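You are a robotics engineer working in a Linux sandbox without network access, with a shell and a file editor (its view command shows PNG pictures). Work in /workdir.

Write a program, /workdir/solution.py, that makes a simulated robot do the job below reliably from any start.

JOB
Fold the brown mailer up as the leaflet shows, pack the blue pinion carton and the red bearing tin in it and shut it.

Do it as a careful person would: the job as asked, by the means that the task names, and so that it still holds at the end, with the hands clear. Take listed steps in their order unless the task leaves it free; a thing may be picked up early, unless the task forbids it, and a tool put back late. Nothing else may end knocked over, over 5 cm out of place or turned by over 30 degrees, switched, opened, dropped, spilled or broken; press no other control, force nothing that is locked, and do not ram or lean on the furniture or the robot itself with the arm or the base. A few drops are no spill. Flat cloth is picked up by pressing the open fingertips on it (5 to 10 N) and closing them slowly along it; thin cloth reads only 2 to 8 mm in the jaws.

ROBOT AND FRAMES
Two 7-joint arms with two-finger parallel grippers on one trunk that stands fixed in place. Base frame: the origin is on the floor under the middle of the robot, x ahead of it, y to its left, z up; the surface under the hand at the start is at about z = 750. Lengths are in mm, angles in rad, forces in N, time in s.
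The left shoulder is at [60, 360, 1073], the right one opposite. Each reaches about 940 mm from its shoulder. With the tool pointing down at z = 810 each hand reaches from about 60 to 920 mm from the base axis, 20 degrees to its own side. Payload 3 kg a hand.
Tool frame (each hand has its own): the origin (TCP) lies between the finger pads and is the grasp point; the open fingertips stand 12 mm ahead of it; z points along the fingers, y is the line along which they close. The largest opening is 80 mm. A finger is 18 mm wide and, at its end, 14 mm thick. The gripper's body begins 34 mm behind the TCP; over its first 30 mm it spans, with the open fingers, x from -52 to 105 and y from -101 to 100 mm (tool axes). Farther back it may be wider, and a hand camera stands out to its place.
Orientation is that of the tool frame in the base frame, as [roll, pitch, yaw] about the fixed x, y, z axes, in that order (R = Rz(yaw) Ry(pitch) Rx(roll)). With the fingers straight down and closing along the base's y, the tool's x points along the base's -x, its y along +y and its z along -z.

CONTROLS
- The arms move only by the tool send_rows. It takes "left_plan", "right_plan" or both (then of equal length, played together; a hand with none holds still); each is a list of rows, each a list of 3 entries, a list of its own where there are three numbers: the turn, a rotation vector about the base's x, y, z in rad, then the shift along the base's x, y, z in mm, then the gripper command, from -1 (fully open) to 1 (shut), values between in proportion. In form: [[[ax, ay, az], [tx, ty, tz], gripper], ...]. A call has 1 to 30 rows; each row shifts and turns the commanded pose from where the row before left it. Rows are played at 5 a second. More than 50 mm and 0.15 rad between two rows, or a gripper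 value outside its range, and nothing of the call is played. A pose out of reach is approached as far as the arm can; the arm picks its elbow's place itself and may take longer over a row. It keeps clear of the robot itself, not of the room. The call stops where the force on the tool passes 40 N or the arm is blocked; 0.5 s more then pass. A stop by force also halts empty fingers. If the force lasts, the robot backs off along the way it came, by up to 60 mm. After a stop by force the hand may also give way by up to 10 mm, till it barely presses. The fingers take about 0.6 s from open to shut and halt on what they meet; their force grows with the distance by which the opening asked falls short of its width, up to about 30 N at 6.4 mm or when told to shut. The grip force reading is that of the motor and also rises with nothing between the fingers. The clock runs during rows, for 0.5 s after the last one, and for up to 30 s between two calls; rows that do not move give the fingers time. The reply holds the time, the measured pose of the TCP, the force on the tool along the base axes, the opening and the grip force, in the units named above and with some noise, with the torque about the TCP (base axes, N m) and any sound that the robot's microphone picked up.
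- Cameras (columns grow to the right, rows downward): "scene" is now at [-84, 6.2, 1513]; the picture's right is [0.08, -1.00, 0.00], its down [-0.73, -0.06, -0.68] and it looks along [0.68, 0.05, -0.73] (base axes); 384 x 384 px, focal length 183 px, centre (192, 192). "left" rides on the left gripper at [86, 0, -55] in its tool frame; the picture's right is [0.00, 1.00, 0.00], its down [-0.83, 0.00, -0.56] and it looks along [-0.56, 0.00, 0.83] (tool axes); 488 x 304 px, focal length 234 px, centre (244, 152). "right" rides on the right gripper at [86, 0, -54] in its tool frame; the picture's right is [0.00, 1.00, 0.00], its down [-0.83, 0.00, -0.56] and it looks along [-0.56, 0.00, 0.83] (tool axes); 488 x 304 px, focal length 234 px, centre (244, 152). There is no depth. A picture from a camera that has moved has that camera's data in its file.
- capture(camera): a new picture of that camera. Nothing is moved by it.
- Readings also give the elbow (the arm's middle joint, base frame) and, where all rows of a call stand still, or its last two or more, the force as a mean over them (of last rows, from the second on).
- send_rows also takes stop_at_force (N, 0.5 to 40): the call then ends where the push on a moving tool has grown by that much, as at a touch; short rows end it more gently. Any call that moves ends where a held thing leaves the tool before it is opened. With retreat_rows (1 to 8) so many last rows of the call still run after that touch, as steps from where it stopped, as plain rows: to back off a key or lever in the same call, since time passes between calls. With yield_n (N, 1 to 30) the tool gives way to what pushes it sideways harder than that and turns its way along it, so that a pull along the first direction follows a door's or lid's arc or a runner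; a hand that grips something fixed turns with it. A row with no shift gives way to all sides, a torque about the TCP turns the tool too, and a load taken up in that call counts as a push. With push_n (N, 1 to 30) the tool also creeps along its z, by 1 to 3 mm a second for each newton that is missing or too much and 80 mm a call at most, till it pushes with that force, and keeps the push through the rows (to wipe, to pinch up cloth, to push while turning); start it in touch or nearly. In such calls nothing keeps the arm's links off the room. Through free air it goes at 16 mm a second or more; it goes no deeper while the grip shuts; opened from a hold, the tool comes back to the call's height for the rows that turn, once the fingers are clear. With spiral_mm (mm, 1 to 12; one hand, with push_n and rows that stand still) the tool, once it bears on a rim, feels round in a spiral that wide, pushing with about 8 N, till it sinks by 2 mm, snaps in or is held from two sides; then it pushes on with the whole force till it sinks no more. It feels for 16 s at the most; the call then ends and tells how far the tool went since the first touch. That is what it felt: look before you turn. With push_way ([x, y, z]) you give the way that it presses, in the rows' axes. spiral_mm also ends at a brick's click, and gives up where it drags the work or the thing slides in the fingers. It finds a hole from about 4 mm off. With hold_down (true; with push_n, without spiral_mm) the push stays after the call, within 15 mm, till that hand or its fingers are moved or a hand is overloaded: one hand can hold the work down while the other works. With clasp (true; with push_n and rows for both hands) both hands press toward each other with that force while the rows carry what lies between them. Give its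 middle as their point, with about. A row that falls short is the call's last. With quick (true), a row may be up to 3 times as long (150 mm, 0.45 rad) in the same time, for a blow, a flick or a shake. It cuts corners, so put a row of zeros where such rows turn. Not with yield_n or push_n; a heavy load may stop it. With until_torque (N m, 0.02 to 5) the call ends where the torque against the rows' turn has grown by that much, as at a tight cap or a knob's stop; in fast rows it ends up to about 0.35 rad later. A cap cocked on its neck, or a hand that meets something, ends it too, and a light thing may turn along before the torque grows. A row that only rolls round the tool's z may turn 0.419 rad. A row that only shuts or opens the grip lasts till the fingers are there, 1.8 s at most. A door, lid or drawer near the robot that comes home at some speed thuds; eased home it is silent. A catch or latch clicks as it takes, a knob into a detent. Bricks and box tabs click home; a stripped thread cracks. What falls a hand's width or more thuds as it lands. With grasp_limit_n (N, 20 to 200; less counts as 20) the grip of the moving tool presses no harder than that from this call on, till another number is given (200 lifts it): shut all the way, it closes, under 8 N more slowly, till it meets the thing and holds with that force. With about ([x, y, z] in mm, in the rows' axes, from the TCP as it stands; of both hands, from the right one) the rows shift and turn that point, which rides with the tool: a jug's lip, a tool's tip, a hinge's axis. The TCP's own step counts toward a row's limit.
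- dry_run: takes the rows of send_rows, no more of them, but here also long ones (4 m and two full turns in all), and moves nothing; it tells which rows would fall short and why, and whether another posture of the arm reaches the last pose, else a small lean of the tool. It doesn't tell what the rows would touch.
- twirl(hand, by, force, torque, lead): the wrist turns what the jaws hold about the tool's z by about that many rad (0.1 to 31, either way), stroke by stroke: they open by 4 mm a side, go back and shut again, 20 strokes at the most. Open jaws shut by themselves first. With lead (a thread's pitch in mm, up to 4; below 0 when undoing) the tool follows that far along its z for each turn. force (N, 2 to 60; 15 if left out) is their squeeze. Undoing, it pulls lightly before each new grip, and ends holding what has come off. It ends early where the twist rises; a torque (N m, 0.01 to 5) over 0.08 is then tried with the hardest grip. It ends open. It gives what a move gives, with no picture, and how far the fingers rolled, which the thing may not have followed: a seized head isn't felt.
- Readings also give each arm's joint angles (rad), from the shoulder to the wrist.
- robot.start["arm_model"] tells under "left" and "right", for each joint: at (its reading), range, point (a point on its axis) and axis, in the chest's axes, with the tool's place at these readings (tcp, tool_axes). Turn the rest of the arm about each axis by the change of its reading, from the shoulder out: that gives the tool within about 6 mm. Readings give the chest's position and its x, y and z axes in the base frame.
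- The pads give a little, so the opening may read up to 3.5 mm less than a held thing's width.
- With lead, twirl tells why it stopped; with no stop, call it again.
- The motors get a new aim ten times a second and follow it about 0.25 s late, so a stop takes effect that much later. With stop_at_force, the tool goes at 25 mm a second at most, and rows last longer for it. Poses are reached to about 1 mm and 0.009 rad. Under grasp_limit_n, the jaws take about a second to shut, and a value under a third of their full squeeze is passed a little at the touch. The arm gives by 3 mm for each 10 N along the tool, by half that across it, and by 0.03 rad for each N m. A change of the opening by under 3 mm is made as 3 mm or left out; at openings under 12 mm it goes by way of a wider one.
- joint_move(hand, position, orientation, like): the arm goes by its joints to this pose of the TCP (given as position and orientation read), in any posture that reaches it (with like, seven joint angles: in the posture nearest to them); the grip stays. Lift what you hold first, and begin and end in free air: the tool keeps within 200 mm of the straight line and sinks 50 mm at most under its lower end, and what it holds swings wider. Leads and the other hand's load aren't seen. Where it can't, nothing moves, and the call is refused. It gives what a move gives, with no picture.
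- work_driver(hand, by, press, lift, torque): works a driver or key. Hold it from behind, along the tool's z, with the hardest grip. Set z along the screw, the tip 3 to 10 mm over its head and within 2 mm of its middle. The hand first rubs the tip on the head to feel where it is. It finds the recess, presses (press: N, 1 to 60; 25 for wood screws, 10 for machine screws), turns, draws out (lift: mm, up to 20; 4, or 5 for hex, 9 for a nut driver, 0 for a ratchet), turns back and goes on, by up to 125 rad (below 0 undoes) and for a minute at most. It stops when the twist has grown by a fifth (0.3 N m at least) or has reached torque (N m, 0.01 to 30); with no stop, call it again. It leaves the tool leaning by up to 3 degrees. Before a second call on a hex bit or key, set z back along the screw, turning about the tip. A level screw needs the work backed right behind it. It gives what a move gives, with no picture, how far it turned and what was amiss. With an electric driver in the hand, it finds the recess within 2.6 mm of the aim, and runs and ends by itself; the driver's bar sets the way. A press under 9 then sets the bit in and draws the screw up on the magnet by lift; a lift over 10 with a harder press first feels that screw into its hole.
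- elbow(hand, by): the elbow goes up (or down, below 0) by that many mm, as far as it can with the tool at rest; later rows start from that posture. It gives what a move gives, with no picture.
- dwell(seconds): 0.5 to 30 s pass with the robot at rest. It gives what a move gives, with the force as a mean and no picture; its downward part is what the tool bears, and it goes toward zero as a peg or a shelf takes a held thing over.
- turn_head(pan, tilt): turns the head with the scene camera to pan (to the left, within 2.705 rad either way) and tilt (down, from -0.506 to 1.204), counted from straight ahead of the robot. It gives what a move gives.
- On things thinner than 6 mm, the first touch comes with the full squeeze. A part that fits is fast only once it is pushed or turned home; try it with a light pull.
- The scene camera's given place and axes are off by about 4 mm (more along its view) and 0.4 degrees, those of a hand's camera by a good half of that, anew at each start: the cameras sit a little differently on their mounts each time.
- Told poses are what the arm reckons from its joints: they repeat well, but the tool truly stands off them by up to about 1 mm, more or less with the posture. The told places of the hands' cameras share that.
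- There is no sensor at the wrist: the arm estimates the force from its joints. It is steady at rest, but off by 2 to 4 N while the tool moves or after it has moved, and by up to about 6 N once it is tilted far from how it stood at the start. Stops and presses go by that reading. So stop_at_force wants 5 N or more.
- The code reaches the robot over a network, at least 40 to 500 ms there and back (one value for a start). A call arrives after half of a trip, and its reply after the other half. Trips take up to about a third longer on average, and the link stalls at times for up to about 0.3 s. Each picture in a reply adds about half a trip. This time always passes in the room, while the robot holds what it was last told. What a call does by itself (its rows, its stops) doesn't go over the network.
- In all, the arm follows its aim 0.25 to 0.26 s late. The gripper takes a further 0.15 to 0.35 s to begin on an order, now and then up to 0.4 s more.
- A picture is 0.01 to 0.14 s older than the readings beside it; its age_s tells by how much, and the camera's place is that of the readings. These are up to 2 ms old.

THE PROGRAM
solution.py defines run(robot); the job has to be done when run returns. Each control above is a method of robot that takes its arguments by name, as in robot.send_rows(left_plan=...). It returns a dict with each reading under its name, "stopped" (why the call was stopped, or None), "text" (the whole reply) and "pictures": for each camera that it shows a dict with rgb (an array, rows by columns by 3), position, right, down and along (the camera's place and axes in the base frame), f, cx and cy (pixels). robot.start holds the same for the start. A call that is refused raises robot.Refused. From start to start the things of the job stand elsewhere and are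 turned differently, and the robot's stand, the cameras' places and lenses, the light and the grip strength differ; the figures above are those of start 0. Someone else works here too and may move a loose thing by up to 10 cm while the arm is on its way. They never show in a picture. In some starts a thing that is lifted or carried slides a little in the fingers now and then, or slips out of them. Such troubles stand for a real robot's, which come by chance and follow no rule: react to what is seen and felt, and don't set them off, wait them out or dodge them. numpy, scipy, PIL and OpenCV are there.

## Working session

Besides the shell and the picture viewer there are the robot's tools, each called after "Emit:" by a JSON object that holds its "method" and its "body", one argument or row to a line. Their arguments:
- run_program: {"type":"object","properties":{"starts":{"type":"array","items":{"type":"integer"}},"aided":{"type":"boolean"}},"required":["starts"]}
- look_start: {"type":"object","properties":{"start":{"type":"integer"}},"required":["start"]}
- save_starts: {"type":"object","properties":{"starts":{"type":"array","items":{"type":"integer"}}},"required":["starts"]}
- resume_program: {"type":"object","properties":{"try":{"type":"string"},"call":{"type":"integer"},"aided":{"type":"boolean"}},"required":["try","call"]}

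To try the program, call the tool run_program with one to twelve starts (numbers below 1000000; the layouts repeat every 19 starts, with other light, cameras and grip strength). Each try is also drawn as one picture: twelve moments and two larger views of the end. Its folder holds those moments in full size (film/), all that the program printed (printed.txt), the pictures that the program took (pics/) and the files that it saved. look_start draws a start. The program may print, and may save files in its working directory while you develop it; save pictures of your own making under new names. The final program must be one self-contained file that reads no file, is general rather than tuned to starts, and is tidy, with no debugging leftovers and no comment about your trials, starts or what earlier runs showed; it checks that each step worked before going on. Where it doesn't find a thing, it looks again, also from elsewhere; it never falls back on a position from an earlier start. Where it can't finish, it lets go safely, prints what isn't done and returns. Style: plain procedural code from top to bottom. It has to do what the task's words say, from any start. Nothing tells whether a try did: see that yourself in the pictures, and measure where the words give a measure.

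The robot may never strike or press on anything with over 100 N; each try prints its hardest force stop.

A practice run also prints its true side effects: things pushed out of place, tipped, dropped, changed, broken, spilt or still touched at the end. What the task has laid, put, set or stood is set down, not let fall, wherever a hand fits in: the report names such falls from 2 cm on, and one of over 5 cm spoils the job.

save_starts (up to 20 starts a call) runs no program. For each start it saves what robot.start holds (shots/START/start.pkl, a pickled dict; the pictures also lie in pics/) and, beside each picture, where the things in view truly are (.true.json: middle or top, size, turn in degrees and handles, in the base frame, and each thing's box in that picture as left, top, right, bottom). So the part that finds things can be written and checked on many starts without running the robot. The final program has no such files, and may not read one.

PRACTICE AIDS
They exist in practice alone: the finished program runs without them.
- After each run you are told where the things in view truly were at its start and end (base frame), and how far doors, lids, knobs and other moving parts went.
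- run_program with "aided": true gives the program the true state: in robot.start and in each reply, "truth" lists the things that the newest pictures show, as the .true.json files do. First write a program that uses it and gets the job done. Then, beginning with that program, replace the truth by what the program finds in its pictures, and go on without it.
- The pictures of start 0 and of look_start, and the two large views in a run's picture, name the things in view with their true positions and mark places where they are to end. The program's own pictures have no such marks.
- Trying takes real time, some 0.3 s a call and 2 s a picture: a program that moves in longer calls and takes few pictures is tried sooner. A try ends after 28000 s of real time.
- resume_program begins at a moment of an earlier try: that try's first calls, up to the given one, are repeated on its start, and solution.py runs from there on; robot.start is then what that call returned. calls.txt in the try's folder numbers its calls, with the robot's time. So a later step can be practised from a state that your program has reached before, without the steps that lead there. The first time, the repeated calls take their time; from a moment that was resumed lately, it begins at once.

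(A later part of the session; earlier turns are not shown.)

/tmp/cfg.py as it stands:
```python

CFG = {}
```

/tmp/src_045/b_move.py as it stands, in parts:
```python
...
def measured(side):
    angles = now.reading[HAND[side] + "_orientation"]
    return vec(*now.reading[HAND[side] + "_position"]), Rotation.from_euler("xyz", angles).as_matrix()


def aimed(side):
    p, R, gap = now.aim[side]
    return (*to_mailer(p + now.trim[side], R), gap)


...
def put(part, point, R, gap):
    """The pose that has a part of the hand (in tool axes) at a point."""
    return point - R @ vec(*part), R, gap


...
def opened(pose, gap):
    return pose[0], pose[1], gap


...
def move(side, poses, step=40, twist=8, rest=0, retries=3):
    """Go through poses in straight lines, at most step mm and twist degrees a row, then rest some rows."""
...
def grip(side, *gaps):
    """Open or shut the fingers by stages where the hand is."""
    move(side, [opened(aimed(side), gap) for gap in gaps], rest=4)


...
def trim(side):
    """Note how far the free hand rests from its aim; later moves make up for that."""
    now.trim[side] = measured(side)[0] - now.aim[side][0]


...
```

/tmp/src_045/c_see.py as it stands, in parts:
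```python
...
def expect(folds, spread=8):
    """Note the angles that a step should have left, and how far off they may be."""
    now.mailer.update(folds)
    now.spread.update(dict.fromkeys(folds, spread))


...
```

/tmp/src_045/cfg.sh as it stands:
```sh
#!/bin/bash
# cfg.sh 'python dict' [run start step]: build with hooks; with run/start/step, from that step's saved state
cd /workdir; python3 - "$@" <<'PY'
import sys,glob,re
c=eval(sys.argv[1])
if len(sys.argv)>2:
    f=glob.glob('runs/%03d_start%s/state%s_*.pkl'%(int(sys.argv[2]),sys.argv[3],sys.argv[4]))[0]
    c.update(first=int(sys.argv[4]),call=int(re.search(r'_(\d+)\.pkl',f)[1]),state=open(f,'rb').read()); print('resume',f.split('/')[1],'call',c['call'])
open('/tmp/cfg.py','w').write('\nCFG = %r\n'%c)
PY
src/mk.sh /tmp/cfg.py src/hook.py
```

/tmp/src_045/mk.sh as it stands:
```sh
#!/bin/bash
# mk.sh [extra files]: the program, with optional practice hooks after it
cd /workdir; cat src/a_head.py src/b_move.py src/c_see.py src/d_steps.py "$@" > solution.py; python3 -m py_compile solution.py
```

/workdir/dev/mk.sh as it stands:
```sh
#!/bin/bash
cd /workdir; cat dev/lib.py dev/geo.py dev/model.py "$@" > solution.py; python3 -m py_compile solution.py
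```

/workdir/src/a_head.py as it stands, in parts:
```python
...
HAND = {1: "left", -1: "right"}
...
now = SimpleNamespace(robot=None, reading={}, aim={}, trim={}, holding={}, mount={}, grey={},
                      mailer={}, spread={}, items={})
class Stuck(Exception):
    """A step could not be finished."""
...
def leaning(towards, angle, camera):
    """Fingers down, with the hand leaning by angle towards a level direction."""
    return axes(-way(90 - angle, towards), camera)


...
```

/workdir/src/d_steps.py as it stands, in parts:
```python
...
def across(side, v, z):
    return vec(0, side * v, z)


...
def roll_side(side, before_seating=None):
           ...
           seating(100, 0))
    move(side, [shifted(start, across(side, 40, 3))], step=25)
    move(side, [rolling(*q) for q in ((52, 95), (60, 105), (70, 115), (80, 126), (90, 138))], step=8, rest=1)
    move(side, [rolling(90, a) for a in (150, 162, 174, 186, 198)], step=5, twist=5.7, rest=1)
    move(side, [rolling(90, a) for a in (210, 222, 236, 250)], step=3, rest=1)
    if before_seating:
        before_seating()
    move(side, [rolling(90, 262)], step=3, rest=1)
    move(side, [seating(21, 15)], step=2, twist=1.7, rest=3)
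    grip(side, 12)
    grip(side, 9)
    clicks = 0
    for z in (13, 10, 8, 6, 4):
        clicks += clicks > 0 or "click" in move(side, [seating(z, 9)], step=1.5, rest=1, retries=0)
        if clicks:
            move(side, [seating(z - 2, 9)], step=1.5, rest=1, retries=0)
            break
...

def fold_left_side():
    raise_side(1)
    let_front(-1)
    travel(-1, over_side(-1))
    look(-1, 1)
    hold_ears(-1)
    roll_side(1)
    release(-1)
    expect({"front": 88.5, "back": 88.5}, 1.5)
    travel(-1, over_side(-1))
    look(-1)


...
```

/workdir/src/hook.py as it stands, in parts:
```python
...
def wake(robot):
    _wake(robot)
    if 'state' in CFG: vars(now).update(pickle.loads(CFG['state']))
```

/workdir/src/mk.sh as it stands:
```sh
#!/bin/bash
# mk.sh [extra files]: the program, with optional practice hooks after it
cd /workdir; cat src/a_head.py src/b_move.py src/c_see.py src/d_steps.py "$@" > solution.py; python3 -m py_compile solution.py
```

```bash
cd /workdir; grep -n "roll_side" runs/046_start23/log.txt | tail -12 | cut -c1-170; grep "roll_side" runs/046_start30/log.txt | grep " l p" | tail -9| cut -c1-170; ls runs/046_start23 runs/046_start30
```

```text
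315:315 roll_side t=553 r p[  0. -81.  35.] F[-0. -2.  5.] g15 | F=89 B=88 L=-48 lO=90 lT=93 lI=87 rfe=90 rbe=90 rO=90 rT=48 rI=124 | [-2. -4.  1.] y0 t0
316:316 roll_side t=555 r p[  0. -81.  34.] F[-2. -2.  1.] g11 q0.6,0.4,-0.1,2.4,-0.2,0.4,0.7 STOP stopped in row 5 (right hand): the held thing left the tool; the comman
317:317 roll_side t=556 r p[  0. -82.  34.] F[-1. -4.  2.] g12 | F=89 B=88 L=-48 lO=90 lT=93 lI=87 rfe=90 rbe=90 rO=90 rT=57 rI=121 | [-1. -2.  1.] y-1 t0
318:318 roll_side t=558 r p[  0. -82.  33.] F[-1. -2.  0.] g10 | F=89 B=88 L=-48 lO=90 lT=93 lI=87 rfe=90 rbe=90 rO=90 rT=60 rI=120 | [-1. -2.  1.] y-1 t0
319:319 roll_side t=560 r p[  1. -82.  33.] F[-4. -7. 18.] g10 | F=89 B=88 L=-48 lO=90 lT=93 lI=87 rfe=90 rbe=90 rO=90 rT=61 rI=118 | [-1. -2.  1.] y-1 t0
320:320 roll_side t=561 r p[  1. -82.  32.] F[-5. -8. 24.] g11 | F=89 B=88 L=-48 lO=90 lT=93 lI=87 rfe=90 rbe=90 rO=90 rT=65 rI=115 | [-1. -2.  1.] y-1 t0
321:321 roll_side t=563 r p[  1. -82.  31.] F[-6. -8. 27.] g11 | F=89 B=88 L=-48 lO=90 lT=93 lI=87 rfe=90 rbe=90 rO=90 rT=78 rI=102 | [-1. -2.  2.] y-1 t0
322:322 roll_side t=564 r p[  1. -82.  31.] F[-8. -9. 32.] g11 | F=89 B=89 L=-48 lO=90 lT=93 lI=87 rfe=90 rbe=90 rO=90 rT=80 rI=100 | [-1. -2.  2.] y-1 t0 heard: click
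323:323 roll_side t=565 r p[  1. -82.  31.] F[-9. -9. 35.] g11 | F=89 B=89 L=-48 lO=90 lT=93 lI=87 rfe=90 rbe=90 rO=90 rT=81 rI=100 | [-1. -1.  2.] y-1 t1
324:324 roll_side t=568 r p[ -0. -82.  32.] F[-1. -1.  1.] g11 | F=89 B=89 L=-48 lO=90 lT=93 lI=87 rfe=90 rbe=90 rO=90 rT=81 rI=99 | [-2. -2.  3.] y-1 t1
325:325 roll_side t=570 r p[ -0. -82.  32.] F[-1. -1.  0.] g36 | F=89 B=89 L=-47 lO=90 lT=93 lI=87 rfe=89 rbe=89 rO=90 rT=80 rI=99 | [-2. -2.  1.] y-1 t0
326:326 roll_side t=571 r p[ -0. -78. 112.] F[-2. -0. -1.] g36 | F=89 B=89 L=-47 lO=90 lT=93 lI=87 rfe=89 rbe=89 rO=90 rT=80 rI=99 | [-2. -2.  1.] y-1 t0
237 roll_side t=442 l p[ 0. 81. 35.] F[1. 4. 5.] g13 H11 | F=90 B=89 lfe=90 lbe=90 lO=90 lT=52 lI=123 rfe=87 rbe=89 | [1. 2. 1.] y0 t0
238 roll_side t=444 l p[-0. 82. 34.] F[0. 5. 4.] g11 H11 | F=90 B=89 lfe=90 lbe=90 lO=90 lT=57 lI=122 rfe=86 rbe=89 | [1. 2. 1.] y0 t0
239 roll_side t=446 l p[ 1. 82. 32.] F[-5.  9. 18.] g11 H11 | F=90 B=89 lfe=90 lbe=90 lO=90 lT=60 lI=119 rfe=86 rbe=88 | [1. 2. 1.] y0 t0
240 roll_side t=448 l p[ 1. 82. 32.] F[-4. 11. 24.] g11 H11 | F=90 B=89 lfe=90 lbe=90 lO=90 lT=63 lI=117 rfe=86 rbe=88 | [1. 2. 1.] y0 t0
241 roll_side t=450 l p[ 1. 82. 30.] F[-3.  9. 22.] g11 H11 | F=90 B=89 lfe=90 lbe=90 lO=90 lT=80 lI=101 rfe=86 rbe=88 | [1. 2. 1.] y0 t0 heard: click
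242 roll_side t=451 l p[ 1. 81. 30.] F[-6. 10. 29.] g11 H10 | F=90 B=89 lfe=90 lbe=90 lO=90 lT=82 lI=99 rfe=86 rbe=88 | [1. 2. 1.] y0 t0
243 roll_side t=453 l p[-0. 82. 32.] F[ 2.  1. -2.] g11 H12 | F=90 B=89 lfe=90 lbe=90 lO=90 lT=82 lI=98 rfe=88 rbe=89 | [1. 2. 3.] y0 t1
244 roll_side t=455 l p[-0. 82. 33.] F[ 0.  0. -0.] g36 H11 | F=90 B=89 lfe=90 lbe=89 lO=90 lT=81 lI=98 rfe=88 rbe=89 | [1. 2. 1.] y0 t0
245 roll_side t=456 l p[ -0.  78. 112.] F[-0. -0. -0.] g36 H11 | B=89 lfe=90 lbe=89 lO=90 lT=81 lI=98 rfe=88 rbe=89 | [1. 2. 1.] y0 t0
runs/046_start23:
calls.txt
film
film.png
log.txt
looks.pkl
pics
printed.txt
solution.py
state10_380.pkl
state11_445.pkl
state1_21.pkl
state2_52.pkl
state3_68.pkl
state4_128.pkl
state5_153.pkl
state6_176.pkl
state7_253.pkl
state8_332.pkl
state9_356.pkl

runs/046_start30:
calls.txt
film
film.png
log.txt
looks.pkl
pics
printed.txt
solution.py
state10_366.pkl
state11_431.pkl
state1_21.pkl
state2_53.pkl
state3_69.pkl
state4_128.pkl
state5_153.pkl
state6_176.pkl
state7_250.pkl
state8_318.pkl
state9_342.pkl
```

```bash
cd /workdir; cat > /tmp/custom.py <<'EOF'

def run(robot):
    wake(robot)
    side = CFG['side']; out = side*V
    now.holding.clear()
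    for s in HAND: now.aim[s] = (*measured(s), 9 if s==side else 0); now.trim[s] = np.zeros(3)
    def seating(z, gap, tilt=6):
        return put((0, 0, -34), across(side, 78.2, z + 46), leaning(out, -tilt, -U), gap)
    def seat():
        grip(side, CFG.get('gap',20))
        for z in (15, 12, 10, 8, 6):
            move(side, [seating(z, CFG.get('gap',20))], step=1.5, rest=1, retries=0)
        move(side, [seating(20, CFG.get('gap',20))], step=2, rest=1)
        grip(side, 36)
        move(side, [seating(100, 36, 0)])
    seat()
EOF
python3 - <<'EOF'
c=dict(side=-1,call=324,state=open('/workdir/runs/046_start23/state7_253.pkl','rb').read())
open('/tmp/cfg.py','w').write('\nCFG = %r\n'%c)
EOF
src/mk.sh /tmp/cfg.py src/hook.py /tmp/custom.py
```

```text
(no output)
```

Emit:
{"method": "resume_program", "body": {
  "try": "046_start23",
  "call": 324,
  "aided": true
}}

```text
start 23: the program ran to its end; ended at 581 s after 9 calls; force stops 3, the hardest at 40 N; side effects: none; picture: runs/047_start23/film.png
truly, at the start (base frame, mm): brown mailer middle [456.0, 66.0, 751.0], turned -81.0 degrees; blue pinion carton middle [540.0, 242.0, 759.0], turned 0.0 degrees; brown mailer inside top [460.0, 67.0, 753.0], turned -81.0 degrees; red bearing tin middle [564.0, -249.0, 758.0], turned -122.0 degrees; yellow club t-shirt middle [511.0, 412.0, 802.0], its own corners (two of the hem, then the upper outer ends) [[631.0, 433.0, 805.0], [628.0, 368.0, 800.0], [541.0, 341.0, 801.0], [545.0, 484.0, 803.0]], the middle of its top edge [636.0, 412.0, 799.0], 27% lying open; folded yellow club t-shirt middle [529.0, 411.0, 760.0], turned -91.0 degrees; brown mailer right inner wall middle [483.0, -113.0, 751.0], turned to -0.0 degrees (shut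 90.0, open 0.0); brown mailer left inner wall middle [429.0, 245.0, 751.0], turned to -0.0 degrees (shut 90.0, open 0.0); brown mailer left back ear middle [521.0, 180.0, 751.0], turned to 0.0 degrees (shut 90.0, open 0.0); brown mailer left wall top middle [434.0, 212.0, 751.0], turned to -0.0 degrees (shut 90.0, open 0.0); brown mailer left lid wing middle [603.0, 184.0, 751.0], turned to 0.0 degrees (shut 90.0, open 0.0); brown mailer right wall top middle [478.0, -80.0, 751.0], turned to -0.0 degrees (shut 90.0, open 0.0); brown mailer left outer wall middle [439.0, 179.0, 751.0], turned to -0.0 degrees (shut 90.0, open 0.0); brown mailer right outer wall middle [473.0, -47.0, 751.0], turned to -0.0 degrees (shut 90.0, open 0.0); brown mailer right back ear middle [551.0, -23.0, 751.0], turned to 0.0 degrees (shut 90.0, open 0.0); brown mailer right lid wing middle [631.0, -3.0, 751.0], turned to 0.0 degrees (shut 90.0, open 0.0)
truly, at the end (base frame, mm): brown mailer middle [470.0, -42.0, 751.0], turned -90.0 degrees; blue pinion carton middle [540.0, 242.0, 759.0], turned 0.0 degrees; brown mailer inside top [474.0, -42.0, 753.0], turned -90.0 degrees; red bearing tin middle [564.0, -249.0, 758.0], turned -122.0 degrees; brown mailer right wall top middle [471.0, -122.0, 812.0], turned to 93.0 degrees (shut 90.0, open 0.0); brown mailer right inner wall middle [471.0, -118.0, 782.0], turned to 86.4 degrees (shut 90.0, open 0.0); brown mailer right outer wall middle [471.0, -126.0, 782.0], turned to 89.5 degrees (shut 90.0, open 0.0); brown mailer right front ear middle [442.0, -122.0, 781.0], turned to 89.4 degrees (shut 90.0, open 0.0); brown mailer right lid wing middle [561.0, -136.0, 845.0], turned to -1.3 degrees (shut 90.0, open 0.0); brown mailer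 left wall top middle [470.0, 38.0, 812.0], turned to 92.6 degrees (shut 90.0, open 0.0); brown mailer lid middle [560.0, -41.0, 846.0], turned to -47.4 degrees (shut 90.0, open 0.0); brown mailer back wall middle [522.0, -42.0, 782.0], turned to 89.2 degrees (shut 90.0, open 0.0); brown mailer front wall middle [419.0, -42.0, 782.0], turned to 89.4 degrees (shut 90.0, open 0.0); brown mailer left outer wall middle [470.0, 41.0, 782.0], turned to 89.5 degrees (shut 90.0, open 0.0); brown mailer left inner wall middle [470.0, 34.0, 783.0], turned to 86.7 degrees (shut 90.0, open 0.0); brown mailer left back ear middle [499.0, 38.0, 781.0], turned to 89.4 degrees (shut 90.0, open 0.0)
truly, parts that move: brown mailer right inner wall turns from 90 (shut) to 0 (open) degrees: -0 at the start, -0.1 to 154.3 on the way, 86.4 at the end; brown mailer left inner wall turns from 90 (shut) to 0 (open) degrees: -0 at the start, -0 to 154.3 on the way, 86.7 at the end; brown mailer left back ear turns from 90 (shut) to 0 (open) degrees: 0 at the start, 0 to 158.8 on the way, 89.4 at the end; brown mailer left wall top turns from 90 (shut) to 0 (open) degrees: -0 at the start, -0 to 94.7 on the way, 92.6 at the end; brown mailer left lid wing turns from 90 (shut) to 0 (open) degrees: 0 at the start, -1.5 to 0.1 on the way, -1.2 at the end; brown mailer right wall top turns from 90 (shut) to 0 (open) degrees: -0 at the start, -1.1 to 94.2 on the way, 93 at the end; brown mailer left outer wall turns from 90 (shut) to 0 (open) degrees: -0 at the start, -0.1 to 90.5 on the way, 89.5 at the end; brown mailer right outer wall turns from 90 (shut) to 0 (open) degrees: -0 at the start, -0 to 90.5 on the way, 89.5 at the end
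```

```bash
cd /workdir; cut -c1-170 runs/047_start23/log.txt
```

```text
325 seat t=570 r p[  2. -83.  32.] F[-1. -1.  0.] g20 | F=89 B=89 lfe=89 lO=90 lT=93 lI=87 rfe=89 rbe=89 rO=90 rT=80 rI=99 | [-1. -3.  1.] y-1 t0
326 seat t=571 r p[  1. -81.  31.] F[-0. -1.  7.] g20 | F=89 B=89 lfe=89 lO=90 lT=93 lI=87 rfe=90 rbe=90 rO=90 rT=80 rI=100 | [-1. -3.  1.] y-1 t0
327 seat t=573 r p[  1. -81.  30.] F[-3. -3. 13.] g20 | F=89 B=89 lfe=89 lO=90 lT=93 lI=87 rfe=90 rbe=90 rO=90 rT=86 rI=95 | [-1. -3.  1.] y-1 t0
328 seat t=574 r p[  1. -80.  29.] F[-4. -3. 16.] g20 | F=89 B=89 lfe=89 lO=90 lT=93 lI=87 rfe=90 rbe=90 rO=90 rT=94 rI=86 | [-1. -3.  1.] y-1 t0
329 seat t=575 r p[  1. -80.  29.] F[-5. -5. 20.] g20 | F=89 B=89 lfe=89 lO=90 lT=93 lI=87 rfe=90 rbe=90 rO=90 rT=94 rI=86 | [-1. -3.  1.] y-1 t0
330 seat t=576 r p[  1. -80.  29.] F[-6. -4. 25.] g20 | F=89 B=89 lfe=89 lO=90 lT=93 lI=87 rfe=90 rbe=90 rO=90 rT=94 rI=86 | [-1. -3.  1.] y-1 t0
331 seat t=578 r p[ -0. -82.  33.] F[-1. -1. -1.] g20 | F=89 B=89 lfe=89 lO=90 lT=93 lI=87 rfe=89 rbe=89 rO=90 rT=93 rI=86 | [-2. -3.  1.] y-1 t0
332 seat t=580 r p[ -0. -82.  33.] F[-1. -1. -1.] g36 | F=89 B=89 lfe=89 lO=90 lT=93 lI=87 rfe=89 rbe=89 rO=90 rT=93 rI=86 | [-2. -3.  1.] y-1 t0
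333 seat t=581 r p[  0. -78. 112.] F[-3. -0.  1.] g36 | F=89 B=89 L=-47 lfe=89 lO=90 lT=93 rfe=89 rbe=89 rO=90 rT=93 rI=86 | [-2. -3.  1.] y-1 t0
```

```bash
cd /workdir; python3 - <<'EOF'
p='src/d_steps.py'; s=open(p).read()
old=s[s.index("    move(side, [seating(21, 15)], step=2, twist=1.7, rest=3)"):s.index("def fold_left_side")]
new='''    heard = move(side, [seating(21, 15)], step=2, twist=1.7, rest=3) + grip(side, 12) + grip(side, 9)
    for z in (13, 10, 8, 6, 4, 2):
        if "click" not in heard:
            heard += move(side, [seating(z, 9)], step=1.5, rest=1, retries=0)
    move(side, [seating(19, 9)], step=2, rest=1)
    grip(side, 20)
    heard += move(side, [seating(8.5, 20)], step=1.5, rest=3, retries=0)
    move(side, [seating(19, 20)], step=2, rest=1)
    grip(side, 36)
    move(side, [seating(100, 36, 0)])
    expect({hand + " outer wall": 90, hand + " wall top": 90, hand + " inner wall": 90}, 1)
    if "click" not in heard:
        raise Stuck(f"the {hand} inner wall's tab did not click into its slot")


'''
s=s.replace(old,new); open(p,'w').write(s)
p='src/b_move.py'; s=open(p).read()
s=s.replace("    move(side, [opened(aimed(side), gap) for gap in gaps], rest=4)","    return move(side, [opened(aimed(side), gap) for gap in gaps], rest=4)"); open(p,'w').write(s)
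EOF
src/cfg.sh "{}"; cat src/mockall.sh
```

```text
cd /workdir; export OMP_NUM_THREADS=1 OPENBLAS_NUM_THREADS=1; (python3 src/mock.py ${1:-0 1 2 3 4 5 6 7 8 9} > /tmp/m1.txt 2>&1 &  python3 src/mock.py ${2:-10 11 12 13 14 15 16 17 18} > /tmp/m2.txt 2>&1; wait); cat /tmp/m1.txt /tmp/m2.txt | sed -E 's/calls [0-9]+ time [0-9]+ //' | cut -c1-420
```

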